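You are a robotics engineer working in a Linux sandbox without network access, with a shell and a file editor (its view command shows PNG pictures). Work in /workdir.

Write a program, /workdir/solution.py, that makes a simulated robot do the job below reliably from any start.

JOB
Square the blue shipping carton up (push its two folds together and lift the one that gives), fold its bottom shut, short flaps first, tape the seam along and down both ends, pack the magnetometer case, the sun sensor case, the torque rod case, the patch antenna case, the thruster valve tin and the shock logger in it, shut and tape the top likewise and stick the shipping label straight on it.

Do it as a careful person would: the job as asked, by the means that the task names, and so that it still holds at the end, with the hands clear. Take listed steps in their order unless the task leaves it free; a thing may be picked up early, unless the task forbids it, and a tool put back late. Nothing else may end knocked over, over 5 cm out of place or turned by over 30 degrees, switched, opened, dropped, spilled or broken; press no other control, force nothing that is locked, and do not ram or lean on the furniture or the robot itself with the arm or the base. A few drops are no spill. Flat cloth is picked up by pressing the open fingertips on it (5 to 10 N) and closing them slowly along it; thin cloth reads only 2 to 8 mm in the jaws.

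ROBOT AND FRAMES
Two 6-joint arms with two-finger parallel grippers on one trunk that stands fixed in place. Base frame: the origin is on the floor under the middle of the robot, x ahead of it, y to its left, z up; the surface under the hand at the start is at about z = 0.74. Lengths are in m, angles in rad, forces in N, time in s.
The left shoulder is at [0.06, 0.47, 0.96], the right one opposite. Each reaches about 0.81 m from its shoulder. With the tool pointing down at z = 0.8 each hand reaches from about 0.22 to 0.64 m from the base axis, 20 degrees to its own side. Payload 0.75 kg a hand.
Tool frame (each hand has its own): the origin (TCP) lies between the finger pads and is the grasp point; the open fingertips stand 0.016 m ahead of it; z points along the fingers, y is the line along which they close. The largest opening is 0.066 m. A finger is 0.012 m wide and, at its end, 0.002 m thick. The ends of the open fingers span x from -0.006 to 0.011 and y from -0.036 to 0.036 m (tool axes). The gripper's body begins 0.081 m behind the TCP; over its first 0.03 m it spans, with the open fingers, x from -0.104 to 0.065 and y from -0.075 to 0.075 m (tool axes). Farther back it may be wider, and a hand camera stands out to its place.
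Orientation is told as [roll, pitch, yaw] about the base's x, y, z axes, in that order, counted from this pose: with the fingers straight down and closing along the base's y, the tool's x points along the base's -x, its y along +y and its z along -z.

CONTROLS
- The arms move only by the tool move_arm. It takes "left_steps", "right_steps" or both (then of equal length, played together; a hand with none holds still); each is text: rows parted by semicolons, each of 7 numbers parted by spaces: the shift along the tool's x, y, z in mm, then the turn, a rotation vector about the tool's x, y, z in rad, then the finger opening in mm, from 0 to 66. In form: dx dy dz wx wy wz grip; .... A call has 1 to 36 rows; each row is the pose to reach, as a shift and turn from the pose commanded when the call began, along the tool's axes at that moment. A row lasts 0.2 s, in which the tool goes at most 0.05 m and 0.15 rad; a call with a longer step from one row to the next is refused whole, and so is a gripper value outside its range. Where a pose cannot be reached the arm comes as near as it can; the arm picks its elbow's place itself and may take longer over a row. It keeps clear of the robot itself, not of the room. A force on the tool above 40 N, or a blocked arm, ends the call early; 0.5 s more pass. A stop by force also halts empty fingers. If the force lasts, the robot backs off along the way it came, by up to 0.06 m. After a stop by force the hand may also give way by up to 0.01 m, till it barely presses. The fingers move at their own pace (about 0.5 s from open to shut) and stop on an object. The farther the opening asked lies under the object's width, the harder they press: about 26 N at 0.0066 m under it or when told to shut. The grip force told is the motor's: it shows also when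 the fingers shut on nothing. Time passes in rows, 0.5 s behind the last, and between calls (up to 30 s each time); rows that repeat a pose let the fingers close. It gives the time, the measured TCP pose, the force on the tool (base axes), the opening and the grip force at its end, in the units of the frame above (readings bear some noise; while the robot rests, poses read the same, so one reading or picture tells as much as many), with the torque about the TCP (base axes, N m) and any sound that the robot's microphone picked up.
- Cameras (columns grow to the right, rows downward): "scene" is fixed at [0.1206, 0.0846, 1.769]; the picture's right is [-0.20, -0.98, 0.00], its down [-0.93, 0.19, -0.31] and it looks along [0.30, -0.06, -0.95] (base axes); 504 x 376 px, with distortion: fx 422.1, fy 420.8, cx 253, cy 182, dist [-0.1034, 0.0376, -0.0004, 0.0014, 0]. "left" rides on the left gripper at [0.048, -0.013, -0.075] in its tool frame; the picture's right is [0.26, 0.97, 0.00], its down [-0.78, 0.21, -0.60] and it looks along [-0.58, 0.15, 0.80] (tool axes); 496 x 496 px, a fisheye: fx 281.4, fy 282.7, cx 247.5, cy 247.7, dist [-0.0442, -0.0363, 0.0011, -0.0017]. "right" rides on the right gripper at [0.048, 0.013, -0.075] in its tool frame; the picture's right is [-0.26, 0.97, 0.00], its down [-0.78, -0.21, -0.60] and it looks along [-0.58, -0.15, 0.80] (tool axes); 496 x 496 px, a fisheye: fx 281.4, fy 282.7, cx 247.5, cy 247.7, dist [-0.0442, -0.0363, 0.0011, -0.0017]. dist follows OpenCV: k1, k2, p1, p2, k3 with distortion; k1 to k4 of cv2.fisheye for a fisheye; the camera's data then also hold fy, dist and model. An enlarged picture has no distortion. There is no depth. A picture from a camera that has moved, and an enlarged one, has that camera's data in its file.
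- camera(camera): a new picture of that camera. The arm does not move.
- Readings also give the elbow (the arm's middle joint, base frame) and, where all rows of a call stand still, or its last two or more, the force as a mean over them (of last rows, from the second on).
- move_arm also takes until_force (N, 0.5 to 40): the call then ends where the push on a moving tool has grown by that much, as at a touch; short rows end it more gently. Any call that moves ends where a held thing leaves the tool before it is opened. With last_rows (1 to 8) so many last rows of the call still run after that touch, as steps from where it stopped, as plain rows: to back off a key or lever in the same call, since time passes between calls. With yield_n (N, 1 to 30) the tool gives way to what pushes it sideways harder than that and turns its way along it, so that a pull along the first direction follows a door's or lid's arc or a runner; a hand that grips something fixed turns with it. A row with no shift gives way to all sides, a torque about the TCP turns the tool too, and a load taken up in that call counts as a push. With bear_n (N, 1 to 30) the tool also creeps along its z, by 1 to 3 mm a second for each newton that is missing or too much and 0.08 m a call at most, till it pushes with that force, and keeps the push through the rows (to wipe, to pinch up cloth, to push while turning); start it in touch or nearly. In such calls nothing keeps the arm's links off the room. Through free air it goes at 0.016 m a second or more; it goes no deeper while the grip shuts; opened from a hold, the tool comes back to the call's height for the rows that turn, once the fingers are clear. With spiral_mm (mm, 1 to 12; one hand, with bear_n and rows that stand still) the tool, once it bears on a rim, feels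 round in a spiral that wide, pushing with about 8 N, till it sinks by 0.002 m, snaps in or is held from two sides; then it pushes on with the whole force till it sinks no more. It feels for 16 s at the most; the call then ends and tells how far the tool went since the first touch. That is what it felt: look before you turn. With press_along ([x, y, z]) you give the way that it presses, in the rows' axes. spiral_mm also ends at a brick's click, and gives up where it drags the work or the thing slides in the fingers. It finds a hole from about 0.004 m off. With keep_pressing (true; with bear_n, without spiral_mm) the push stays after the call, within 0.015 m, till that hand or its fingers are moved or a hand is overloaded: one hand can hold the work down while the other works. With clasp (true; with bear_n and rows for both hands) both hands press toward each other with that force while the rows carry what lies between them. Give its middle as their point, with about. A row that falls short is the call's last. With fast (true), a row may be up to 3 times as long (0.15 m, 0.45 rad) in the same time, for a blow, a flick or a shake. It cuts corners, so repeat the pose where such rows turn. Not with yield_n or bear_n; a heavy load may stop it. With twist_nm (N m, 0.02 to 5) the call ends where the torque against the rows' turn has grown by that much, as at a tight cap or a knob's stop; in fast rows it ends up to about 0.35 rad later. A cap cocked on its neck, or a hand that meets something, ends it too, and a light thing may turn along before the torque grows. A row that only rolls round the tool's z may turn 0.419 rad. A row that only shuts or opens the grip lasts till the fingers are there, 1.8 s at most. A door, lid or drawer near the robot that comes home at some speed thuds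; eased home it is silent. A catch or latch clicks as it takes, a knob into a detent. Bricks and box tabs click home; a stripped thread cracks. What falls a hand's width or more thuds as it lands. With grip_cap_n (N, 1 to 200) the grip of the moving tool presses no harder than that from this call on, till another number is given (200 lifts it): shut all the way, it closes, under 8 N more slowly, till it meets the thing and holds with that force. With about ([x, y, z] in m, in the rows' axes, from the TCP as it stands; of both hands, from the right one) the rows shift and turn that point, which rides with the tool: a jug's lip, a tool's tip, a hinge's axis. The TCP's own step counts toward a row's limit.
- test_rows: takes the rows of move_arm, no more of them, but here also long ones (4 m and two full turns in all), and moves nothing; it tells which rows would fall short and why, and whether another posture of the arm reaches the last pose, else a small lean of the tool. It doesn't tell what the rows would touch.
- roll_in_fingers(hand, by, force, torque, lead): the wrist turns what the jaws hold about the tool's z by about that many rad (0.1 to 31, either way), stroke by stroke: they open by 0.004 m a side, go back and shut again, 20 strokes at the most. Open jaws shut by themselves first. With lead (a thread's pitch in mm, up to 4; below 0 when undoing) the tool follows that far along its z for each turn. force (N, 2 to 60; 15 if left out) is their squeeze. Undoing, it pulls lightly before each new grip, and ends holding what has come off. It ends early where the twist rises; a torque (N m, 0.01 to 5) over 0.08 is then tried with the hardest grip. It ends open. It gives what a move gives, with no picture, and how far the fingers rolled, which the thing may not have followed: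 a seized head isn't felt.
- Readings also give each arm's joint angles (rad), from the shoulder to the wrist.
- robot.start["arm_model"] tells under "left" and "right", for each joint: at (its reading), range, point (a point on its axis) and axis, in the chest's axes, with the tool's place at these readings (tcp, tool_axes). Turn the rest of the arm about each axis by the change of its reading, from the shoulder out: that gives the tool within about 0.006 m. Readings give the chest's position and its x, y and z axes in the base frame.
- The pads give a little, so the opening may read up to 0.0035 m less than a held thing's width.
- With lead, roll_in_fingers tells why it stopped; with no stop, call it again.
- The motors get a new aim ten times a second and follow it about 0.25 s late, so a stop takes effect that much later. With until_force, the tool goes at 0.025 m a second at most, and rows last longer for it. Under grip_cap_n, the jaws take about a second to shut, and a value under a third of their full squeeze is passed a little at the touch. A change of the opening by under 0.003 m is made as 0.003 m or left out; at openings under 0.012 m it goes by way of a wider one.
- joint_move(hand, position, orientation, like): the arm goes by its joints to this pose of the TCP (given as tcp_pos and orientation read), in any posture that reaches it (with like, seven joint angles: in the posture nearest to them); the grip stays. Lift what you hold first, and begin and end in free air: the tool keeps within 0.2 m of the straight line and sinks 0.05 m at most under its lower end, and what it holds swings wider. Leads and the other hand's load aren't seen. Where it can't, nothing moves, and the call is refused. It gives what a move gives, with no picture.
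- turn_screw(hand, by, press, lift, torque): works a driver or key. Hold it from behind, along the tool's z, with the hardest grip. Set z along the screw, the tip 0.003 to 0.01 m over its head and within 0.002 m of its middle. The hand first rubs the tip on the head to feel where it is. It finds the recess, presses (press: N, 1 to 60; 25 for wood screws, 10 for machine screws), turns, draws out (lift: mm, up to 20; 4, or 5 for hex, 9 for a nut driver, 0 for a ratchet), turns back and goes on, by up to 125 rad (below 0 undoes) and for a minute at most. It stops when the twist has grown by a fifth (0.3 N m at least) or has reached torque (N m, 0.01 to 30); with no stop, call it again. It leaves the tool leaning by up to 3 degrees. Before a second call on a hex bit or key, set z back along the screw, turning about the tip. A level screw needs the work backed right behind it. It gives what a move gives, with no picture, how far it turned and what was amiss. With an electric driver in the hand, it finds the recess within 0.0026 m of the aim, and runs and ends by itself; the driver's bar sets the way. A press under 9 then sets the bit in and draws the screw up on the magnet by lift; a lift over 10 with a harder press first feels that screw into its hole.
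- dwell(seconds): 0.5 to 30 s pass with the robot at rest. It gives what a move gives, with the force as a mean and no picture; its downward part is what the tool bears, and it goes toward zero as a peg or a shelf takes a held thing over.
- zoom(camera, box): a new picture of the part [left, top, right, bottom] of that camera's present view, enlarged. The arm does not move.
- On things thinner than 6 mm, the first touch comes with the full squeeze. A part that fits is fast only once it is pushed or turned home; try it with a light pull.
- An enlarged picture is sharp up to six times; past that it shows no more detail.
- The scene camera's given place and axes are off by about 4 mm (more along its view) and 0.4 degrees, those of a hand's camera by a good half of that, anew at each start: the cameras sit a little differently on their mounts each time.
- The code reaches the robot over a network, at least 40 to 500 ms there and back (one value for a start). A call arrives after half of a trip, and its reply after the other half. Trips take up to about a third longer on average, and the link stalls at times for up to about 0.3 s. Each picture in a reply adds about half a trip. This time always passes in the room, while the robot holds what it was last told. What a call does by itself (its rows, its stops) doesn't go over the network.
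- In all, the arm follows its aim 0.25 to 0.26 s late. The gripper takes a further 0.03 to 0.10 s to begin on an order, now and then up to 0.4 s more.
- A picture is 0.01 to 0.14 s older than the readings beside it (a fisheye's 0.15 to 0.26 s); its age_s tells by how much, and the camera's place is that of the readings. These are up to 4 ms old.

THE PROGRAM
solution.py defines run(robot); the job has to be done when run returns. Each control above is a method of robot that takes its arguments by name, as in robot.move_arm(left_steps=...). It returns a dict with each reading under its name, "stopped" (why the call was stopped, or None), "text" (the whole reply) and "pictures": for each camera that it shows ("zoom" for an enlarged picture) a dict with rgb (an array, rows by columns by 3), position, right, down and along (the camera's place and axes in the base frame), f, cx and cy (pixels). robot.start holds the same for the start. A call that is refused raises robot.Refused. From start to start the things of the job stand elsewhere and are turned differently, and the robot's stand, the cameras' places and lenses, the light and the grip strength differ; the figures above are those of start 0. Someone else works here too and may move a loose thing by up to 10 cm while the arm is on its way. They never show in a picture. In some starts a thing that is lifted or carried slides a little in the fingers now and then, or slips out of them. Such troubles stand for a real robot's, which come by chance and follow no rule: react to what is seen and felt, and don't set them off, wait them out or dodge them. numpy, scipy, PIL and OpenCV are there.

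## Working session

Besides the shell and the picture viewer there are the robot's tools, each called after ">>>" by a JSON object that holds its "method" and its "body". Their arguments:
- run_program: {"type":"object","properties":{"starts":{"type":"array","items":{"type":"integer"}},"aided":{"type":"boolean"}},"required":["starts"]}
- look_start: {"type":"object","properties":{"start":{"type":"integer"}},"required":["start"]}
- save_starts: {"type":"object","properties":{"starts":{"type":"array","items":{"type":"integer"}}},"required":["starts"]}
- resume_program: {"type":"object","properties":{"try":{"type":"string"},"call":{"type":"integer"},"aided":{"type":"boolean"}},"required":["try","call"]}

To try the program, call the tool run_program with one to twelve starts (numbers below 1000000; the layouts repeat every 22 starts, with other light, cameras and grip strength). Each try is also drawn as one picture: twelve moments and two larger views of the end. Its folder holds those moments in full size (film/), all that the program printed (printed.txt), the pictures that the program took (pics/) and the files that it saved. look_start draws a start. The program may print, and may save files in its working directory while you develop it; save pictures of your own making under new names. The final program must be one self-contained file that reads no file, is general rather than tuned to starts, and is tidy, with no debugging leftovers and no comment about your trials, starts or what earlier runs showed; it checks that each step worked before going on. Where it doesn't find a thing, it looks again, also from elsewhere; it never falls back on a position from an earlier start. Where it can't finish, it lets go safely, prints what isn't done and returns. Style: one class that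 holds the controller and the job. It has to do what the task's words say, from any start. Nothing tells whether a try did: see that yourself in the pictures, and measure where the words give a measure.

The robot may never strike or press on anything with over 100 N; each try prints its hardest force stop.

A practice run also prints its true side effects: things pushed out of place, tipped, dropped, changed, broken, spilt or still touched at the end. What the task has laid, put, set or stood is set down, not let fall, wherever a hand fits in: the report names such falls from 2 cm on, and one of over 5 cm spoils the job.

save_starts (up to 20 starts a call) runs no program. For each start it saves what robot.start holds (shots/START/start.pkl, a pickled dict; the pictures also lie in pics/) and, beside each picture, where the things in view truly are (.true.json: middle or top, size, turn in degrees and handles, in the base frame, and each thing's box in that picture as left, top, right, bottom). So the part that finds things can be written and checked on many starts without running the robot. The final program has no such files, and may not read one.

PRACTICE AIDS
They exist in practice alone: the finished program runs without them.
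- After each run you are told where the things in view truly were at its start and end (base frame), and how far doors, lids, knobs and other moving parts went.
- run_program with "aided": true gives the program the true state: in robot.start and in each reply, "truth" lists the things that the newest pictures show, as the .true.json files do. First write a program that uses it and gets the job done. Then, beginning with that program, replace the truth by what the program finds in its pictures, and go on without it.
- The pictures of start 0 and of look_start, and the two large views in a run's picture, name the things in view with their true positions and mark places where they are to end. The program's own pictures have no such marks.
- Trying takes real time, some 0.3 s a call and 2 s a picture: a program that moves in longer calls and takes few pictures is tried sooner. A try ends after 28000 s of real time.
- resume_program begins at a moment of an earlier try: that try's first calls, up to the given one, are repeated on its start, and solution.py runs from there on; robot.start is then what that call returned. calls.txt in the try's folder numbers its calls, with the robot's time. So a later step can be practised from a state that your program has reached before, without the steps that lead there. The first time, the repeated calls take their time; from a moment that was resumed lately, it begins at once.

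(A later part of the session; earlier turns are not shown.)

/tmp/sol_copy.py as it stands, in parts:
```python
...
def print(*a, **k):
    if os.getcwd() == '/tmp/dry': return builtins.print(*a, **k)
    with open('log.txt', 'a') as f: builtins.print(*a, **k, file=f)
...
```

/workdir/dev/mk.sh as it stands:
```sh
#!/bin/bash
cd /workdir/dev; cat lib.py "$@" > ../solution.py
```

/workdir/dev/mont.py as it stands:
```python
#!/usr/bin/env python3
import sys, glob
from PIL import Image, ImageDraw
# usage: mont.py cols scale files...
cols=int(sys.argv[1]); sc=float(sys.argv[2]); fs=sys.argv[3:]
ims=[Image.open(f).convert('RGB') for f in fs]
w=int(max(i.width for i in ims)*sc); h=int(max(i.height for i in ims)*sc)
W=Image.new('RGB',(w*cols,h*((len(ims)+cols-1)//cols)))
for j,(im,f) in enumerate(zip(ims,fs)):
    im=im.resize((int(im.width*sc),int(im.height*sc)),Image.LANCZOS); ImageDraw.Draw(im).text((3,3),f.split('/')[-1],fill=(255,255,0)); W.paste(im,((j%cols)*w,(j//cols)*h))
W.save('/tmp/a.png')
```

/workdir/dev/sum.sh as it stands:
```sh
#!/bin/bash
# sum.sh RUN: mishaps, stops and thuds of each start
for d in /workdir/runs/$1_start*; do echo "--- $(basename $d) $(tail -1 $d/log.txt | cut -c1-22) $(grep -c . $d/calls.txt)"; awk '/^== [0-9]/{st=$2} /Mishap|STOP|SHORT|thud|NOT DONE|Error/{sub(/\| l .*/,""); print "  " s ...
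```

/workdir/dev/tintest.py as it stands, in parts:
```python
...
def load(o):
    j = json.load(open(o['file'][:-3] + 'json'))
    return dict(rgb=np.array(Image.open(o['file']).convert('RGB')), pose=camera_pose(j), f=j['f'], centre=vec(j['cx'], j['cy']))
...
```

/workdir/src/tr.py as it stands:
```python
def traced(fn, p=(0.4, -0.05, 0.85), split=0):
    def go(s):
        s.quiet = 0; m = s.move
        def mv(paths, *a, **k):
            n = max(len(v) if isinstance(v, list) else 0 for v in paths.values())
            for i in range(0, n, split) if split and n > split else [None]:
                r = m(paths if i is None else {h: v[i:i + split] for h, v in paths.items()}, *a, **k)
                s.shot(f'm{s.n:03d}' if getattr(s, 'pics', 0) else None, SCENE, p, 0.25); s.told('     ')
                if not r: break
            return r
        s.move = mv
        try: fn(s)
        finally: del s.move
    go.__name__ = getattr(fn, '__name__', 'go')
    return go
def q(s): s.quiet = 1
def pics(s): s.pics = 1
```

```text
truly, at the end (base frame, m): blue shipping carton middle [0.429, -0.034, 0.792], turned -30.0 degrees; magnetometer case middle [0.472, -0.113, 0.761], turned -35.0 degrees; blue shipping carton inside top [0.386, -0.11, 0.748], turned -30.0 degrees; sun sensor case middle [0.402, -0.068, 0.758], turned 152.0 degrees; torque rod case middle [0.422, -0.167, 0.761], turned 154.0 degrees; patch antenna case middle [0.334, -0.032, 0.758], turned -115.0 degrees; thruster valve tin middle [0.352, -0.126, 0.762], turned 54.0 degrees; shock logger middle [0.297, -0.092, 0.757], turned 145.0 degrees; shipping label middle [0.363, -0.143, 0.845], turned 61.0 degrees
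truly, parts that move: blue shipping carton back bottom flap turns from 90 (shut) to 0 (open) degrees: 0 at the start, -0.6 to 90.3 on the way, 90 at the end; blue shipping carton front bottom flap turns from 90 (shut) to 0 (open) degrees: 0 at the start, -0.2 to 90.3 on the way, 90 at the end; blue shipping carton back wall turns from 90 (shut) to 0 (open) degrees: 178 at the start, 45 to 178 on the way, 89.1 at the end; blue shipping carton left bottom flap turns from 90 (shut) to 0 (open) degrees: 0 at the start, 0 to 150.4 on the way, 89.7 at the end; blue shipping carton left wall turns from 90 (shut) to 0 (open) degrees: 2 at the start, 2 to 92.1 on the way, 90.9 at the end; blue shipping carton back top flap turns from 90 (shut) to 0 (open) degrees: 0 at the start, -1.1 to 90.4 on the way, 90 at the end; blue shipping carton front top flap turns from 90 (shut) to 0 (open) degrees: 0 at the start, 0 to 90.2 on the way, 90 at the end; blue shipping carton left top flap turns from 90 (shut) to 0 (open) degrees: 0 at the start, 0 to 143.7 on the way, 89.8 at the end

start 70: the program ran to its end; ended at 1739 s after 866 calls; force stops 0; side effects: none; picture: runs/111_start70/film.png
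truly, at the start (base frame, m): blue shipping carton middle [0.355, 0.014, 0.742], turned -77.0 degrees; magnetometer case middle [0.452, 0.347, 0.754], turned 130.0 degrees; blue shipping carton inside top [0.311, 0.004, 0.828], turned -77.0 degrees; sun sensor case middle [0.295, 0.361, 0.753], turned -83.0 degrees; torque rod case middle [0.651, 0.191, 0.754], turned -94.0 degrees; patch antenna case middle [0.435, 0.251, 0.751], turned -99.0 degrees; thruster valve tin middle [0.584, 0.301, 0.756], turned -6.0 degrees; shock logger middle [0.367, 0.467, 0.75], turned 113.0 degrees; shipping label middle [0.728, -0.36, 0.815], turned -74.0 degrees; blue shipping carton left bottom flap middle [0.259, 0.028, 0.749], turned to 0.0 degrees (shut 90.0, open 0.0); blue shipping carton front bottom flap middle [0.263, -0.007, 0.742], turned to 0.0 degrees (shut 90.0, open 0.0); blue shipping carton left wall middle [0.347, 0.048, 0.749], turned to 2.0 degrees (shut 90.0, open 0.0); blue shipping carton back bottom flap middle [0.301, -0.173, 0.752], turned to 0.0 degrees (shut 90.0, open 0.0); blue shipping carton back wall middle [0.392, -0.152, 0.752], turned to 178.0 degrees (shut 90.0, open 0.0); blue shipping carton left top flap middle [0.435, 0.068, 0.749], turned to 0.0 degrees (shut 90.0, open 0.0); blue shipping carton front top flap middle [0.446, 0.034, 0.742], turned to 0.0 degrees (shut 90.0, open 0.0)
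truly, at the end (base frame, m): blue shipping carton middle [0.393, -0.022, 0.792], turned -26.0 degrees; magnetometer case middle [0.442, -0.099, 0.761], turned 150.0 degrees; sun sensor case middle [0.367, -0.062, 0.758], turned 153.0 degrees; patch antenna case middle [0.299, -0.027, 0.758], turned -111.0 degrees; thruster valve tin middle [0.328, -0.128, 0.759], turned 51.0 degrees; shock logger middle [0.271, -0.091, 0.757], turned -32.0 degrees; shipping label middle [0.331, -0.135, 0.845], turned 64.0 degrees
truly, parts that move: blue shipping carton left bottom flap turns from 90 (shut) to 0 (open) degrees: 0 at the start, 0 to 147.2 on the way, 89.7 at the end; blue shipping carton front bottom flap turns from 90 (shut) to 0 (open) degrees: 0 at the start, -0.2 to 90.3 on the way, 90 at the end; blue shipping carton left wall turns from 90 (shut) to 0 (open) degrees: 2 at the start, 2 to 92.1 on the way, 90.7 at the end; blue shipping carton back bottom flap turns from 90 (shut) to 0 (open) degrees: 0 at the start, -0.1 to 90.3 on the way, 90 at the end; blue shipping carton back wall turns from 90 (shut) to 0 (open) degrees: 178 at the start, 45 to 178 on the way, 89.3 at the end; blue shipping carton left top flap turns from 90 (shut) to 0 (open) degrees: 0 at the start, 0 to 143.6 on the way, 89.9 at the end; blue shipping carton front top flap turns from 90 (shut) to 0 (open) degrees: 0 at the start, 0 to 90.3 on the way, 90.2 at the end; blue shipping carton back top flap turns from 90 (shut) to 0 (open) degrees: 0 at the start, -0.9 to 90.3 on the way, 90 at the end
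NOT DONE put the tape gun back

start 71: the program ran to its end; ended at 1373 s after 536 calls; force stops 0; side effects: none; picture: runs/111_start71/film.png
truly, at the start (base frame, m): blue shipping carton middle [0.358, 0.023, 0.742], turned -89.0 degrees; magnetometer case middle [0.479, 0.206, 0.754], turned -82.0 degrees; blue shipping carton inside top [0.314, 0.022, 0.828], turned -89.0 degrees; sun sensor case middle [0.447, 0.359, 0.753], turned 106.0 degrees; torque rod case middle [0.589, 0.176, 0.754], turned -20.0 degrees; patch antenna case middle [0.486, 0.456, 0.751], turned 139.0 degrees; thruster valve tin middle [0.39, 0.237, 0.756], turned 4.0 degrees; shock logger middle [0.347, 0.336, 0.75], turned 145.0 degrees; shipping label middle [0.727, -0.324, 0.815], turned -91.0 degrees; blue shipping carton left wall middle [0.357, 0.058, 0.749], turned to 2.0 degrees (shut 90.0, open 0.0); blue shipping carton back wall middle [0.362, -0.147, 0.752], turned to 178.0 degrees (shut 90.0, open 0.0); blue shipping carton front bottom flap middle [0.264, 0.021, 0.742], turned to 0.0 degrees (shut 90.0, open 0.0); blue shipping carton left bottom flap middle [0.268, 0.056, 0.749], turned to 0.0 degrees (shut 90.0, open 0.0); blue shipping carton front top flap middle [0.452, 0.025, 0.742], turned to 0.0 degrees (shut 90.0, open 0.0); blue shipping carton back bottom flap middle [0.268, -0.149, 0.752], turned to 0.0 degrees (shut 90.0, open 0.0); blue shipping carton left top flap middle [0.447, 0.06, 0.749], turned to 0.0 degrees (shut 90.0, open 0.0)
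truly, at the end (base frame, m): blue shipping carton middle [0.388, -0.027, 0.792], turned -22.0 degrees; magnetometer case middle [0.442, -0.103, 0.761], turned -26.0 degrees; blue shipping carton inside top [0.356, -0.107, 0.748], turned -22.0 degrees; sun sensor case middle [0.366, -0.068, 0.758], turned -22.0 degrees; torque rod case middle [0.401, -0.162, 0.761], turned -22.0 degrees; patch antenna case middle [0.298, -0.039, 0.758], turned 164.0 degrees; thruster valve tin middle [0.331, -0.133, 0.761], turned -65.0 degrees; shock logger middle [0.271, -0.103, 0.757], turned 152.0 degrees; shipping label middle [0.34, -0.141, 0.845], turned 68.0 degrees
truly, parts that move: blue shipping carton left wall turns from 90 (shut) to 0 (open) degrees: 2 at the start, 2 to 92.1 on the way, 90.8 at the end; blue shipping carton back wall turns from 90 (shut) to 0 (open) degrees: 178 at the start, 45 to 178 on the way, 89.2 at the end; blue shipping carton front bottom flap turns from 90 (shut) to 0 (open) degrees: 0 at the start, -0.6 to 90.3 on the way, 90 at the end; blue shipping carton left bottom flap turns from 90 (shut) to 0 (open) degrees: 0 at the start, 0 to 148 on the way, 89.7 at the end; blue shipping carton front top flap turns from 90 (shut) to 0 (open) degrees: 0 at the start, -0.7 to 90.3 on the way, 90.2 at the end; blue shipping carton back bottom flap turns from 90 (shut) to 0 (open) degrees: 0 at the start, -0.6 to 90.3 on the way, 90 at the end; blue shipping carton left top flap turns from 90 (shut) to 0 (open) degrees: 0 at the start, 0 to 143.6 on the way, 89.9 at the end; blue shipping carton back top flap turns from 90 (shut) to 0 (open) degrees: 0 at the start, -2 to 90.3 on the way, 90 at the end

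start 72: the program ran to its end; ended at 1396 s after 549 calls; force stops 0; side effects: none; picture: runs/111_start72/film.png
truly, at the start (base frame, m): blue shipping carton middle [0.423, 0.058, 0.742], turned -85.0 degrees; magnetometer case middle [0.492, 0.458, 0.754], turned 11.0 degrees; blue shipping carton inside top [0.379, 0.054, 0.828], turned -85.0 degrees; sun sensor case middle [0.303, 0.261, 0.753], turned 77.0 degrees; torque rod case middle [0.519, 0.311, 0.754], turned -170.0 degrees; patch antenna case middle [0.646, 0.377, 0.751], turned 22.0 degrees; thruster valve tin middle [0.382, 0.253, 0.756], turned -108.0 degrees; shock logger middle [0.355, 0.379, 0.75], turned -54.0 degrees; shipping label middle [0.76, -0.315, 0.815], turned -128.0 degrees; blue shipping carton front bottom flap middle [0.33, 0.05, 0.742], turned to 0.0 degrees (shut 90.0, open 0.0); blue shipping carton left bottom flap middle [0.33, 0.085, 0.749], turned to 0.0 degrees (shut 90.0, open 0.0); blue shipping carton back bottom flap middle [0.344, -0.119, 0.752], turned to 0.0 degrees (shut 90.0, open 0.0); blue shipping carton left wall middle [0.42, 0.093, 0.749], turned to 2.0 degrees (shut 90.0, open 0.0); blue shipping carton back wall middle [0.438, -0.111, 0.752], turned to 178.0 degrees (shut 90.0, open 0.0); blue shipping carton left top flap middle [0.51, 0.101, 0.749], turned to 0.0 degrees (shut 90.0, open 0.0); blue shipping carton front top flap middle [0.517, 0.066, 0.742], turned to 0.0 degrees (shut 90.0, open 0.0)
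truly, at the end (base frame, m): blue shipping carton middle [0.391, -0.027, 0.792], turned -30.0 degrees; magnetometer case middle [0.429, -0.105, 0.761], turned 147.0 degrees; blue shipping carton inside top [0.348, -0.102, 0.748], turned -30.0 degrees; sun sensor case middle [0.367, -0.058, 0.758], turned -28.0 degrees; torque rod case middle [0.388, -0.159, 0.761], turned -27.0 degrees; patch antenna case middle [0.297, -0.02, 0.758], turned -116.0 degrees; thruster valve tin middle [0.32, -0.122, 0.761], turned -50.0 degrees; shock logger middle [0.265, -0.088, 0.757], turned 153.0 degrees; shipping label middle [0.324, -0.135, 0.845], turned 59.0 degrees
truly, parts that move: blue shipping carton front bottom flap turns from 90 (shut) to 0 (open) degrees: 0 at the start, 0 to 90.3 on the way, 90 at the end; blue shipping carton left bottom flap turns from 90 (shut) to 0 (open) degrees: 0 at the start, 0 to 148.7 on the way, 89.7 at the end; blue shipping carton back bottom flap turns from 90 (shut) to 0 (open) degrees: 0 at the start, -0.7 to 90.3 on the way, 90 at the end; blue shipping carton left wall turns from 90 (shut) to 0 (open) degrees: 2 at the start, 2 to 92.1 on the way, 90.9 at the end; blue shipping carton back wall turns from 90 (shut) to 0 (open) degrees: 178 at the start, 45 to 178 on the way, 89.1 at the end; blue shipping carton left top flap turns from 90 (shut) to 0 (open) degrees: 0 at the start, 0 to 143.6 on the way, 89.9 at the end; blue shipping carton front top flap turns from 90 (shut) to 0 (open) degrees: 0 at the start, -0.6 to 90.3 on the way, 90.2 at the end; blue shipping carton back top flap turns from 90 (shut) to 0 (open) degrees: 0 at the start, -1.7 to 90.3 on the way, 90 at the end

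start 73: the program ran to its end; ended at 1460 s after 544 calls; force stops 0; side effects: none; picture: runs/111_start73/film.png
truly, at the start (base frame, m): blue shipping carton middle [0.379, 0.074, 0.742], turned -55.0 degrees; magnetometer case middle [0.307, 0.267, 0.754], turned -166.0 degrees; blue shipping carton inside top [0.342, 0.048, 0.828], turned -55.0 degrees; sun sensor case middle [0.552, 0.356, 0.753], turned 92.0 degrees; torque rod case middle [0.553, 0.222, 0.754], turned 79.0 degrees; patch antenna case middle [0.644, 0.179, 0.751], turned -129.0 degrees; thruster valve tin middle [0.355, 0.476, 0.756], turned 112.0 degrees; shock logger middle [0.287, 0.362, 0.75], turned 60.0 degrees; shipping label middle [0.67, -0.312, 0.815], turned -101.0 degrees; blue shipping carton left bottom flap middle [0.285, 0.051, 0.749], turned to 0.0 degrees (shut 90.0, open 0.0); blue shipping carton front bottom flap middle [0.301, 0.02, 0.742], turned to 0.0 degrees (shut 90.0, open 0.0); blue shipping carton left wall middle [0.359, 0.103, 0.749], turned to 2.0 degrees (shut 90.0, open 0.0); blue shipping carton back bottom flap middle [0.398, -0.119, 0.752], turned to 0.0 degrees (shut 90.0, open 0.0); blue shipping carton back wall middle [0.475, -0.066, 0.752], turned to 178.0 degrees (shut 90.0, open 0.0); blue shipping carton left top flap middle [0.433, 0.154, 0.749], turned to 0.0 degrees (shut 90.0, open 0.0); blue shipping carton front top flap middle [0.456, 0.127, 0.742], turned to 0.0 degrees (shut 90.0, open 0.0)
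truly, at the end (base frame, m): blue shipping carton middle [0.383, -0.03, 0.792], turned -32.0 degrees; magnetometer case middle [0.415, -0.113, 0.761], turned -35.0 degrees; sun sensor case middle [0.35, -0.066, 0.758], turned -32.0 degrees; torque rod case middle [0.373, -0.167, 0.761], turned 155.0 degrees; thruster valve tin middle [0.305, -0.129, 0.761], turned 169.0 degrees; shock logger middle [0.252, -0.089, 0.757], turned -29.0 degrees; shipping label middle [0.307, -0.133, 0.846], turned 59.0 degrees
truly, parts that move: blue shipping carton left bottom flap turns from 90 (shut) to 0 (open) degrees: 0 at the start, 0 to 152.1 on the way, 89.7 at the end; blue shipping carton front bottom flap turns from 90 (shut) to 0 (open) degrees: 0 at the start, 0 to 90.3 on the way, 90 at the end; blue shipping carton left wall turns from 90 (shut) to 0 (open) degrees: 2 at the start, 2 to 92.1 on the way, 90.8 at the end; blue shipping carton back bottom flap turns from 90 (shut) to 0 (open) degrees: 0 at the start, -0.5 to 90.3 on the way, 90 at the end; blue shipping carton back wall turns from 90 (shut) to 0 (open) degrees: 178 at the start, 45 to 178 on the way, 89.2 at the end; blue shipping carton left top flap turns from 90 (shut) to 0 (open) degrees: 0 at the start, 0 to 143.6 on the way, 89.9 at the end; blue shipping carton front top flap turns from 90 (shut) to 0 (open) degrees: 0 at the start, 0 to 90.3 on the way, 90.2 at the end; blue shipping carton back top flap turns from 90 (shut) to 0 (open) degrees: 0 at the start, -0.6 to 90.3 on the way, 90 at the end

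start 74: the program ran to its end; ended at 1416 s after 588 calls; force stops 0; side effects: none; picture: runs/111_start74/film.png
truly, at the start (base frame, m): blue shipping carton middle [0.396, -0.042, 0.742], turned -89.0 degrees; magnetometer case middle [0.553, 0.166, 0.754], turned 115.0 degrees; blue shipping carton inside top [0.351, -0.043, 0.828], turned -89.0 degrees; sun sensor case middle [0.293, 0.323, 0.753], turned 84.0 degrees; torque rod case middle [0.381, 0.162, 0.754], turned 129.0 degrees; patch antenna case middle [0.48, 0.294, 0.751], turned 128.0 degrees; thruster valve tin middle [0.368, 0.384, 0.756], turned -117.0 degrees; shock logger middle [0.284, 0.19, 0.75], turned 113.0 degrees; shipping label middle [0.678, -0.421, 0.815], turned -109.0 degrees; blue shipping carton front bottom flap middle [0.302, -0.043, 0.742], turned to 0.0 degrees (shut 90.0, open 0.0); blue shipping carton left bottom flap middle [0.305, -0.008, 0.749], turned to 0.0 degrees (shut 90.0, open 0.0); blue shipping carton left wall middle [0.395, -0.007, 0.749], turned to 2.0 degrees (shut 90.0, open 0.0); blue shipping carton back bottom flap middle [0.304, -0.213, 0.752], turned to 0.0 degrees (shut 90.0, open 0.0); blue shipping carton back wall middle [0.398, -0.212, 0.752], turned to 178.0 degrees (shut 90.0, open 0.0); blue shipping carton front top flap middle [0.49, -0.041, 0.742], turned to 0.0 degrees (shut 90.0, open 0.0); blue shipping carton left top flap middle [0.485, -0.006, 0.749], turned to 0.0 degrees (shut 90.0, open 0.0)
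truly, at the end (base frame, m): blue shipping carton middle [0.402, -0.027, 0.792], turned -28.0 degrees; magnetometer case middle [0.448, -0.102, 0.761], turned 154.0 degrees; blue shipping carton inside top [0.362, -0.104, 0.748], turned -28.0 degrees; sun sensor case middle [0.377, -0.067, 0.758], turned -27.0 degrees; torque rod case middle [0.402, -0.164, 0.761], turned -25.0 degrees; patch antenna case middle [0.309, -0.031, 0.758], turned 158.0 degrees; thruster valve tin middle [0.333, -0.129, 0.761], turned -58.0 degrees; shock logger middle [0.281, -0.096, 0.757], turned -25.0 degrees; shipping label middle [0.336, -0.135, 0.845], turned 62.0 degrees; red tape gun middle [0.388, -0.443, 0.769], turned 23.0 degrees
truly, parts that move: blue shipping carton front bottom flap turns from 90 (shut) to 0 (open) degrees: 0 at the start, -0.1 to 90.3 on the way, 90 at the end; blue shipping carton left bottom flap turns from 90 (shut) to 0 (open) degrees: 0 at the start, 0 to 150.1 on the way, 89.7 at the end; blue shipping carton left wall turns from 90 (shut) to 0 (open) degrees: 2 at the start, 2 to 92.1 on the way, 90.8 at the end; blue shipping carton back bottom flap turns from 90 (shut) to 0 (open) degrees: 0 at the start, -0.5 to 90.3 on the way, 90 at the end; blue shipping carton back wall turns from 90 (shut) to 0 (open) degrees: 178 at the start, 45 to 178 on the way, 89.2 at the end; blue shipping carton front top flap turns from 90 (shut) to 0 (open) degrees: 0 at the start, 0 to 90.3 on the way, 90.2 at the end; blue shipping carton left top flap turns from 90 (shut) to 0 (open) degrees: 0 at the start, 0 to 143.6 on the way, 89.9 at the end; blue shipping carton back top flap turns from 90 (shut) to 0 (open) degrees: 0 at the start, -0.9 to 90.3 on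 the way, 90 at the end

start 76: the program ran to its end; ended at 1465 s after 584 calls; force stops 0; side effects: none; picture: runs/111_start76/film.png
truly, at the start (base frame, m): blue shipping carton middle [0.355, -0.074, 0.742], turned -84.0 degrees; magnetometer case middle [0.652, -0.114, 0.754], turned -83.0 degrees; blue shipping carton inside top [0.311, -0.079, 0.828], turned -84.0 degrees; sun sensor case middle [0.372, 0.159, 0.753], turned -116.0 degrees; torque rod case middle [0.545, 0.074, 0.754], turned -58.0 degrees; patch antenna case middle [0.473, 0.323, 0.751], turned 87.0 degrees; thruster valve tin middle [0.65, 0.142, 0.756], turned 45.0 degrees; shock logger middle [0.539, 0.188, 0.75], turned -88.0 degrees; shipping label middle [0.681, -0.489, 0.815], turned -106.0 degrees; blue shipping carton left wall middle [0.352, -0.039, 0.749], turned to 2.0 degrees (shut 90.0, open 0.0); blue shipping carton front bottom flap middle [0.262, -0.084, 0.742], turned to 0.0 degrees (shut 90.0, open 0.0); blue shipping carton back wall middle [0.374, -0.243, 0.752], turned to 178.0 degrees (shut 90.0, open 0.0); blue shipping carton left bottom flap middle [0.262, -0.049, 0.749], turned to 0.0 degrees (shut 90.0, open 0.0); blue shipping carton back bottom flap middle [0.28, -0.253, 0.752], turned to 0.0 degrees (shut 90.0, open 0.0); blue shipping carton front top flap middle [0.449, -0.064, 0.742], turned to 0.0 degrees (shut 90.0, open 0.0); blue shipping carton left top flap middle [0.441, -0.03, 0.749], turned to 0.0 degrees (shut 90.0, open 0.0)
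truly, at the end (base frame, m): blue shipping carton middle [0.397, -0.035, 0.792], turned -33.0 degrees; blue shipping carton inside top [0.35, -0.107, 0.748], turned -33.0 degrees; sun sensor case middle [0.366, -0.069, 0.758], turned -34.0 degrees; torque rod case middle [0.384, -0.167, 0.761], turned 152.0 degrees; patch antenna case middle [0.302, -0.027, 0.758], turned 63.0 degrees; thruster valve tin middle [0.318, -0.133, 0.759], turned -125.0 degrees; shock logger middle [0.263, -0.086, 0.757], turned 141.0 degrees; shipping label middle [0.327, -0.139, 0.845], turned 57.0 degrees; red tape gun middle [0.438, -0.487, 0.769], turned 15.0 degrees
truly, parts that move: blue shipping carton left wall turns from 90 (shut) to 0 (open) degrees: 2 at the start, 2 to 92.1 on the way, 90.8 at the end; blue shipping carton front bottom flap turns from 90 (shut) to 0 (open) degrees: 0 at the start, -0.4 to 90.3 on the way, 90 at the end; blue shipping carton back wall turns from 90 (shut) to 0 (open) degrees: 178 at the start, 45 to 178 on the way, 89.2 at the end; blue shipping carton left bottom flap turns from 90 (shut) to 0 (open) degrees: 0 at the start, 0 to 149.2 on the way, 89.7 at the end; blue shipping carton back bottom flap turns from 90 (shut) to 0 (open) degrees: 0 at the start, -0.2 to 90.3 on the way, 90 at the end; blue shipping carton front top flap turns from 90 (shut) to 0 (open) degrees: 0 at the start, 0 to 90.1 on the way, 90.1 at the end; blue shipping carton left top flap turns from 90 (shut) to 0 (open) degrees: 0 at the start, 0 to 143.6 on the way, 89.8 at the end; blue shipping carton back top flap turns from 90 (shut) to 0 (open) degrees: 0 at the start, -0.7 to 90.3 on the way, 89.9 at the end

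start 77: the program ran to its end; ended at 1374 s after 559 calls; force stops 0; side effects: none; picture: runs/111_start77/film.png
truly, at the start (base frame, m): blue shipping carton middle [0.359, 0.024, 0.742], turned -90.0 degrees; magnetometer case middle [0.535, 0.258, 0.754], turned 8.0 degrees; blue shipping carton inside top [0.315, 0.024, 0.828], turned -90.0 degrees; sun sensor case middle [0.304, 0.269, 0.753], turned 49.0 degrees; torque rod case middle [0.592, 0.075, 0.754], turned -15.0 degrees; patch antenna case middle [0.317, 0.369, 0.751], turned -156.0 degrees; thruster valve tin middle [0.58, 0.157, 0.756], turned 120.0 degrees; shock logger middle [0.413, 0.256, 0.75], turned 60.0 degrees; shipping label middle [0.75, -0.351, 0.815], turned -60.0 degrees; blue shipping carton left wall middle [0.359, 0.059, 0.749], turned to 2.0 degrees (shut 90.0, open 0.0); blue shipping carton back wall middle [0.359, -0.146, 0.752], turned to 178.0 degrees (shut 90.0, open 0.0); blue shipping carton left top flap middle [0.449, 0.058, 0.749], turned to 0.0 degrees (shut 90.0, open 0.0); blue shipping carton left bottom flap middle [0.269, 0.059, 0.749], turned to 0.0 degrees (shut 90.0, open 0.0); blue shipping carton back bottom flap middle [0.265, -0.146, 0.752], turned to 0.0 degrees (shut 90.0, open 0.0); blue shipping carton back top flap middle [0.453, -0.147, 0.752], turned to 0.0 degrees (shut 90.0, open 0.0); blue shipping carton front bottom flap middle [0.265, 0.024, 0.742], turned to 0.0 degrees (shut 90.0, open 0.0)
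truly, at the end (base frame, m): blue shipping carton middle [0.387, -0.019, 0.792], turned -31.0 degrees; magnetometer case middle [0.421, -0.1, 0.761], turned 145.0 degrees; blue shipping carton inside top [0.342, -0.093, 0.748], turned -31.0 degrees; sun sensor case middle [0.351, -0.054, 0.759], turned -32.0 degrees; torque rod case middle [0.375, -0.151, 0.761], turned -25.0 degrees; patch antenna case middle [0.285, -0.014, 0.758], turned 65.0 degrees; thruster valve tin middle [0.298, -0.111, 0.762], turned 180.0 degrees; shock logger middle [0.253, -0.075, 0.757], turned -31.0 degrees; shipping label middle [0.319, -0.125, 0.846], turned 59.0 degrees
truly, parts that move: blue shipping carton left wall turns from 90 (shut) to 0 (open) degrees: 2 at the start, 2 to 92.1 on the way, 90.8 at the end; blue shipping carton back wall turns from 90 (shut) to 0 (open) degrees: 178 at the start, 45 to 178 on the way, 89.2 at the end; blue shipping carton left top flap turns from 90 (shut) to 0 (open) degrees: 0 at the start, 0 to 143.6 on the way, 89.9 at the end; blue shipping carton left bottom flap turns from 90 (shut) to 0 (open) degrees: 0 at the start, 0 to 150.1 on the way, 89.7 at the end; blue shipping carton back bottom flap turns from 90 (shut) to 0 (open) degrees: 0 at the start, 0 to 90.3 on the way, 90 at the end; blue shipping carton back top flap turns from 90 (shut) to 0 (open) degrees: 0 at the start, -0.8 to 90.3 on the way, 90 at the end; blue shipping carton front bottom flap turns from 90 (shut) to 0 (open) degrees: 0 at the start, 0 to 90.3 on the way, 90 at the end; blue shipping carton front top flap turns from 90 (shut) to 0 (open) degrees: 0 at the start, -0.3 to 90.3 on the way, 90.2 at the end

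start 78: the program ran to its end; ended at 1393 s after 535 calls; force stops 0; side effects: none; picture: runs/111_start78/film.png
truly, at the start (base frame, m): blue shipping carton middle [0.42, 0.055, 0.742], turned -90.0 degrees; magnetometer case middle [0.663, 0.275, 0.754], turned -92.0 degrees; blue shipping carton inside top [0.375, 0.055, 0.828], turned -90.0 degrees; sun sensor case middle [0.514, 0.262, 0.753], turned -75.0 degrees; torque rod case middle [0.603, 0.081, 0.754], turned 78.0 degrees; patch antenna case middle [0.407, 0.405, 0.751], turned 53.0 degrees; thruster valve tin middle [0.539, 0.415, 0.756], turned -114.0 degrees; shock logger middle [0.29, 0.425, 0.75], turned 98.0 degrees; shipping label middle [0.685, -0.35, 0.815], turned -90.0 degrees; blue shipping carton left wall middle [0.42, 0.09, 0.749], turned to 2.0 degrees (shut 90.0, open 0.0); blue shipping carton front bottom flap middle [0.326, 0.055, 0.742], turned to 0.0 degrees (shut 90.0, open 0.0); blue shipping carton left bottom flap middle [0.33, 0.09, 0.749], turned to 0.0 degrees (shut 90.0, open 0.0); blue shipping carton back bottom flap middle [0.326, -0.115, 0.752], turned to 0.0 degrees (shut 90.0, open 0.0); blue shipping carton left top flap middle [0.51, 0.09, 0.749], turned to 0.0 degrees (shut 90.0, open 0.0); blue shipping carton back wall middle [0.42, -0.115, 0.752], turned to 178.0 degrees (shut 90.0, open 0.0); blue shipping carton front top flap middle [0.514, 0.055, 0.742], turned to 0.0 degrees (shut 90.0, open 0.0)
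truly, at the end (base frame, m): blue shipping carton middle [0.39, -0.025, 0.792], turned -29.0 degrees; magnetometer case middle [0.421, -0.105, 0.761], turned -36.0 degrees; blue shipping carton inside top [0.348, -0.101, 0.748], turned -29.0 degrees; sun sensor case middle [0.356, -0.061, 0.759], turned 150.0 degrees; patch antenna case middle [0.297, -0.028, 0.758], turned 67.0 degrees; thruster valve tin middle [0.318, -0.126, 0.759], turned -65.0 degrees; shock logger middle [0.26, -0.088, 0.757], turned -35.0 degrees; shipping label middle [0.32, -0.132, 0.846], turned 61.0 degrees
truly, parts that move: blue shipping carton left wall turns from 90 (shut) to 0 (open) degrees: 2 at the start, 2 to 92.1 on the way, 90.6 at the end; blue shipping carton front bottom flap turns from 90 (shut) to 0 (open) degrees: 0 at the start, -0.1 to 90.3 on the way, 90 at the end; blue shipping carton left bottom flap turns from 90 (shut) to 0 (open) degrees: 0 at the start, 0 to 148.5 on the way, 89.7 at the end; blue shipping carton back bottom flap turns from 90 (shut) to 0 (open) degrees: 0 at the start, -1 to 90.3 on the way, 90 at the end; blue shipping carton left top flap turns from 90 (shut) to 0 (open) degrees: 0 at the start, 0 to 143.6 on the way, 89.9 at the end; blue shipping carton back wall turns from 90 (shut) to 0 (open) degrees: 178 at the start, 45 to 178 on the way, 89.4 at the end; blue shipping carton front top flap turns from 90 (shut) to 0 (open) degrees: 0 at the start, -0.2 to 90.3 on the way, 90.2 at the end; blue shipping carton back top flap turns from 90 (shut) to 0 (open) degrees: 0 at the start, -0.9 to 90.3 on the way, 90 at the end
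```

```bash
cd /workdir/runs; /workdir/dev/sum.sh 111 | cut -c1-260; awk '/== 15/,/== 16/' 111_start70/log.txt | head -24 | cut -c1-170; python3 /workdir/dev/mont.py 4 0.6 111_start*/p17.png
```

```text
--- 111_start66 [578] t=1522 end | l [ 578
  3: [72] t=132 STOP stopped in row 11 (right hand): the force on the tool passed its limit at 44 N (the readings are fro 
  6: [233] t=602 STOP stopped in row 1 (right hand): the held thing left the tool; the commanded pose is now the measured  
  6: Mishap: the tape gun slipped out of the right hand.
--- 111_start67 [558] t=1456 end | l [ 558
  4: SHORT 101 ["right hand out of reach, approached as far as the arm can: row 17 (row 17: the arm can't take that pose from this posture; short by 0.007 m and 0.035 rad)"]
--- 111_start68 [522] t=1394 end | l [ 522
--- 111_start69 [583] t=1621 end | l [ 583
  2: Mishap: the sun sensor case isn't between the fingers.
--- 111_start70 [866] t=1739 end | l [ 866
  15: [495] t=1279 STOP stopped in row 4 (right hand): the held thing left the tool; the commanded pose is now the measured  
  15: Mishap: the tape gun slipped out of the right hand.
  15: Mishap: the tape gun is nowhere to be seen.
  15: Mishap: the tape gun is nowhere to be seen.
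  15: Mishap: the tape gun is nowhere to be seen.
  15: NOT DONE put the tape gun back
--- 111_start71 [536] t=1372 end | l [ 536
  10: SHORT 331 ["left hand out of reach, approached as far as the arm can: row 17 (row 17: the arm can't take that pose from this posture; short by 0.016 m and 0.07 rad)"]
--- 111_start72 [549] t=1396 end | l [ 549
--- 111_start73 [544] t=1460 end | l [ 544
--- 111_start74 [588] t=1416 end | l [ 588
  8: Mishap: the fingers don't get round the magnetometer case.
--- 111_start76 [584] t=1464 end | l [ 584
  2: Mishap: the sun sensor case isn't between the fingers.
--- 111_start77 [559] t=1374 end | l [ 559
  11: Mishap: the patch antenna case isn't between the fingers.
--- 111_start78 [535] t=1393 end | l [ 535
== 15 put the tape gun back
[495] t=1279 STOP stopped in row 4 (right hand): the held thing left the tool; the commanded pose is now the measured  | l [0.149 0.61  1.041] e[-1 -1 -2] F[0 1 0] g40.0 
Mishap: the tape gun slipped out of the right hand.
  easiest reach the tape gun T {'r': (0.68, [0.3, 0.2, 2.0, 0.0, 0.9, -2.7])}
  [501] fit tape scene 0.14 [ 0.693 -0.162  0.789] 136.0  
  [502] fit tape scene 0.00 [ 0.398 -0.147  0.784] 148.0  
  [503] fit tape scene 0.27 [ 0.675 -0.156  0.768] -61.3  
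  [504] fit tape scene 0.00 [ 0.398 -0.128  0.789] 144.0  
  [506] fit tape scene 0.19 [ 0.683 -0.145  0.789] 133.5  
  [507] fit tape scene 0.00 [ 0.398 -0.147  0.784] 148.0  
  [508] fit tape scene 0.24 [ 0.674 -0.156  0.768] -61.2  
  [509] fit tape scene 0.00 [ 0.398 -0.128  0.789] 144.0  
  [514] fit tape right 0.09 [ 0.643 -0.204  0.789] 119.8  [ 0.5 -0.2  0.2 -1.3 -0.9 -4.5]
  [516] fit tape right 0.15 [ 0.45  -0.153  0.784] 137.8  [ 0.5 -0.2  0.2 -1.4 -0.9 -4.5]
  [518] fit tape right 0.11 [ 0.637 -0.2    0.784] -5.9  [ 0.5 -0.2  0.2 -1.3 -0.9 -4.5]
  [520] fit tape right 0.13 [ 0.645 -0.196  0.768] 103.4  [ 0.5 -0.1  0.3 -1.4 -0.8 -4.5]
  [525] fit tape right 0.11 [ 0.652 -0.144  0.789] -67.1  [ 0.5 -0.2  0.2 -1.3 -0.9 -4.5]
  [527] fit tape right 0.16 [ 0.654 -0.198  0.768] 1.2  [ 0.5 -0.1  0.3 -1.2 -0.8 -4.5]
  [529] fit tape right 0.14 [ 0.651 -0.193  0.768] 25.2  [ 0.5 -0.1  0.3 -1.3 -0.8 -4.5]
  [531] fit tape right 0.19 [ 0.438 -0.136  0.789] -32.9  [ 0.5 -0.2  0.2 -1.4 -0.9 -4.5]
  [536] fit tape right 0.12 [ 0.456 -0.144  0.784] 133.0  [ 0.5 -0.2  0.2 -1.3 -0.9 -4.5]
  [538] fit tape right 0.18 [ 0.479 -0.142  0.789] -37.3  [ 0.5 -0.2  0.2 -1.3 -0.9 -4.5]
  [540] fit tape right 0.10 [ 0.433 -0.162  0.768] 106.4  [ 0.5 -0.2  0.2 -1.3 -0.9 -4.5]
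  [542] fit tape right 0.09 [ 0.407 -0.158  0.768] 36.1  [ 0.5 -0.2  0.2 -1.3 -0.9 -4.5]
```

View /tmp/a.png

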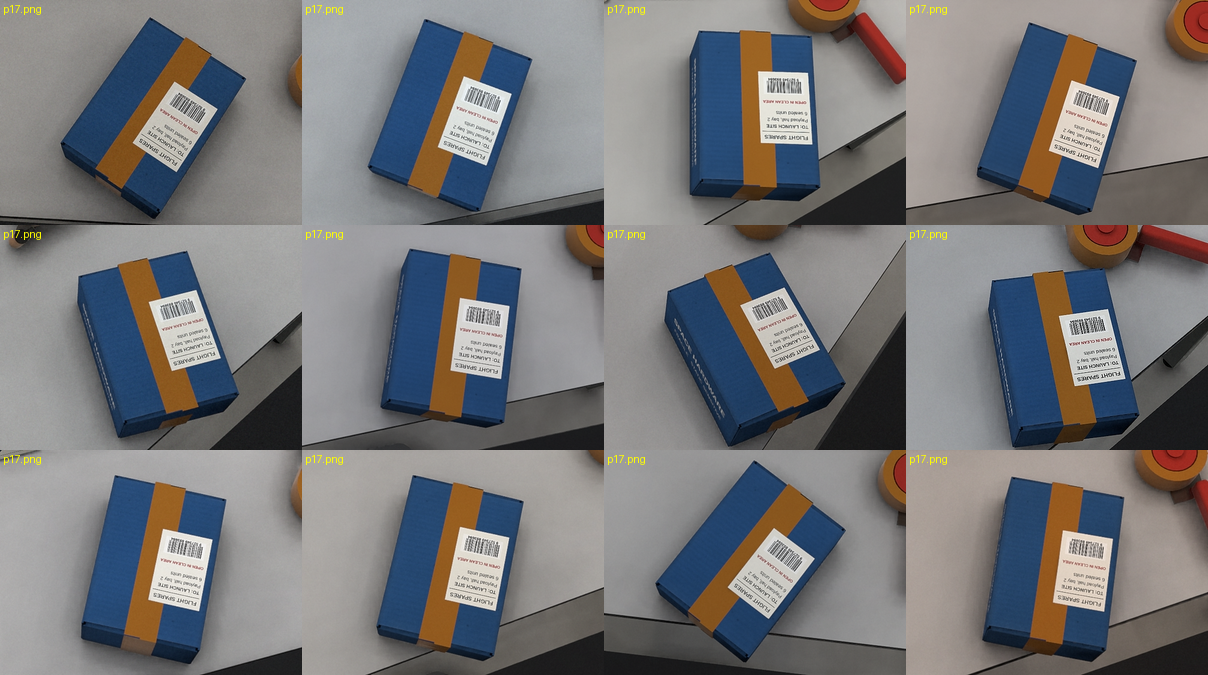

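```bash
cd /workdir/runs/111_start70; grep "fit tape" log.txt | awk '$5>0.3' | tail -12 | cut -c1-90; python3 - <<'E'
import pickle
d=pickle.load(open('s15.pkl','rb')); print(d['truth']['tape gun'])
E
ls film; python3 /workdir/dev/mont.py 3 0.8 f0501_tape.png f0503_tape.png f0514_tape.png p15.png $(ls film/*.png | tail -2)
```

```text
  [571] fit tape right 0.35 [ 0.342 -0.094  0.789] -28.6  [ 0.5 -0.2  0.2 -1.5 -0.9 -4.5]
  [580] fit tape right 0.45 [ 0.716 -0.199  0.768] 141.7  [ 0.5  0.1  0.4 -1.2 -0.7 -4.5]
  [659] fit tape right 0.44 [ 0.723 -0.19   0.768] 145.2  [ 0.5 -0.1  0.3 -1.3 -0.7 -4.5]
  [681] fit tape right 0.32 [ 0.359 -0.086  0.784] -23.6  [ 0.5 -0.2  0.2 -1.3 -0.8 -4.5]
  [683] fit tape right 0.37 [ 0.342 -0.094  0.789] -28.7  [ 0.5 -0.1  0.2 -1.5 -0.9 -4.5]
  [692] fit tape right 0.43 [ 0.716 -0.2    0.768] 141.8  [ 0.5  0.1  0.4 -1.2 -0.7 -4.5]
  [720] fit tape scene 0.31 [ 0.722 -0.216  0.768] 135.2  
  [771] fit tape right 0.40 [ 0.722 -0.191  0.768] 145.3  [ 0.5 -0.   0.4 -1.3 -0.7 -4.5]
  [793] fit tape right 0.34 [ 0.358 -0.086  0.784] -23.7  [ 0.5 -0.2  0.2 -1.3 -0.8 -4.5]
  [795] fit tape right 0.36 [ 0.342 -0.094  0.789] -28.4  [ 0.5 -0.2  0.2 -1.5 -0.9 -4.5]
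  [804] fit tape right 0.43 [ 0.717 -0.2    0.768] 141.8  [ 0.5  0.1  0.4 -1.2 -0.7 -4.5]
  [832] fit tape scene 0.31 [ 0.723 -0.216  0.768] 134.8  
{'name': 'red tape gun', 'centre': [0.706, -0.203, 0.796], 'size': [0.307, 0.125, 0.058], 'yaw': 133.0, 'tilt': 24, 'foot_top_z': [0.708, 0.884], 'handles': [[0.779, -0.256, 0.827]]}
00_0s.png
01_52s.png
02_97s.png
03_169s.png
04_262s.png
05_407s.png
06_573s.png
07_850s.png
08_994s.png
09_1226s.png
10_1433s.png
11_1739s.png
```

View /tmp/a.png

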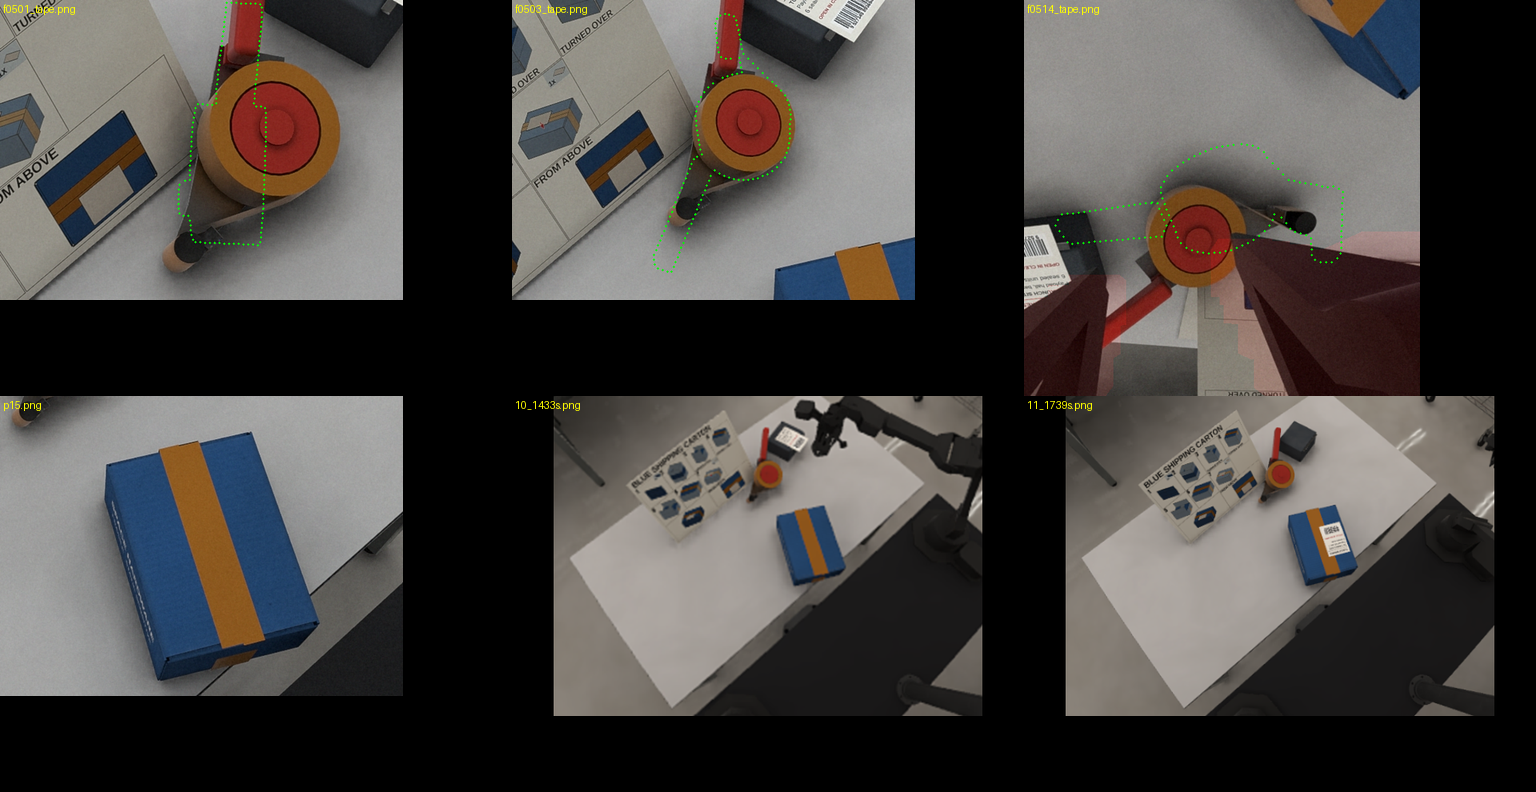

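```bash
cd /workdir/src; ls; wc -l [0-8][0-9]_*.py; cat mk.sh
```

```text
00_head.py
05_shapes.py
10_sight.py
30_motion.py
40_seeing.py
50_square.py
55_carry.py
60_flaps.py
65_tape.py
70_pack.py
75_label.py
80_job.py
dev.py
drop.py
dropdry.py
dropdry2.py
dry.py
dry_more.py
dryall.sh
lg.sh
mk.sh
old
sub.py
t1.py
t2.py
t3.py
t4.py
tlib.py
tr.py
v.sh
y.py
y0.py
y1.py
y2.py
y3.py
ychain.py
yr.py
z.py
   216 00_head.py
   137 05_shapes.py
   210 10_sight.py
   278 30_motion.py
   289 40_seeing.py
   129 50_square.py
   168 55_carry.py
   110 60_flaps.py
   295 65_tape.py
   226 70_pack.py
    86 75_label.py
    70 80_job.py
  2214 total
#!/bin/bash
cd /workdir/src; cat [0-8][0-9]_*.py dev.py tr.py "$@" > ../solution.py
```

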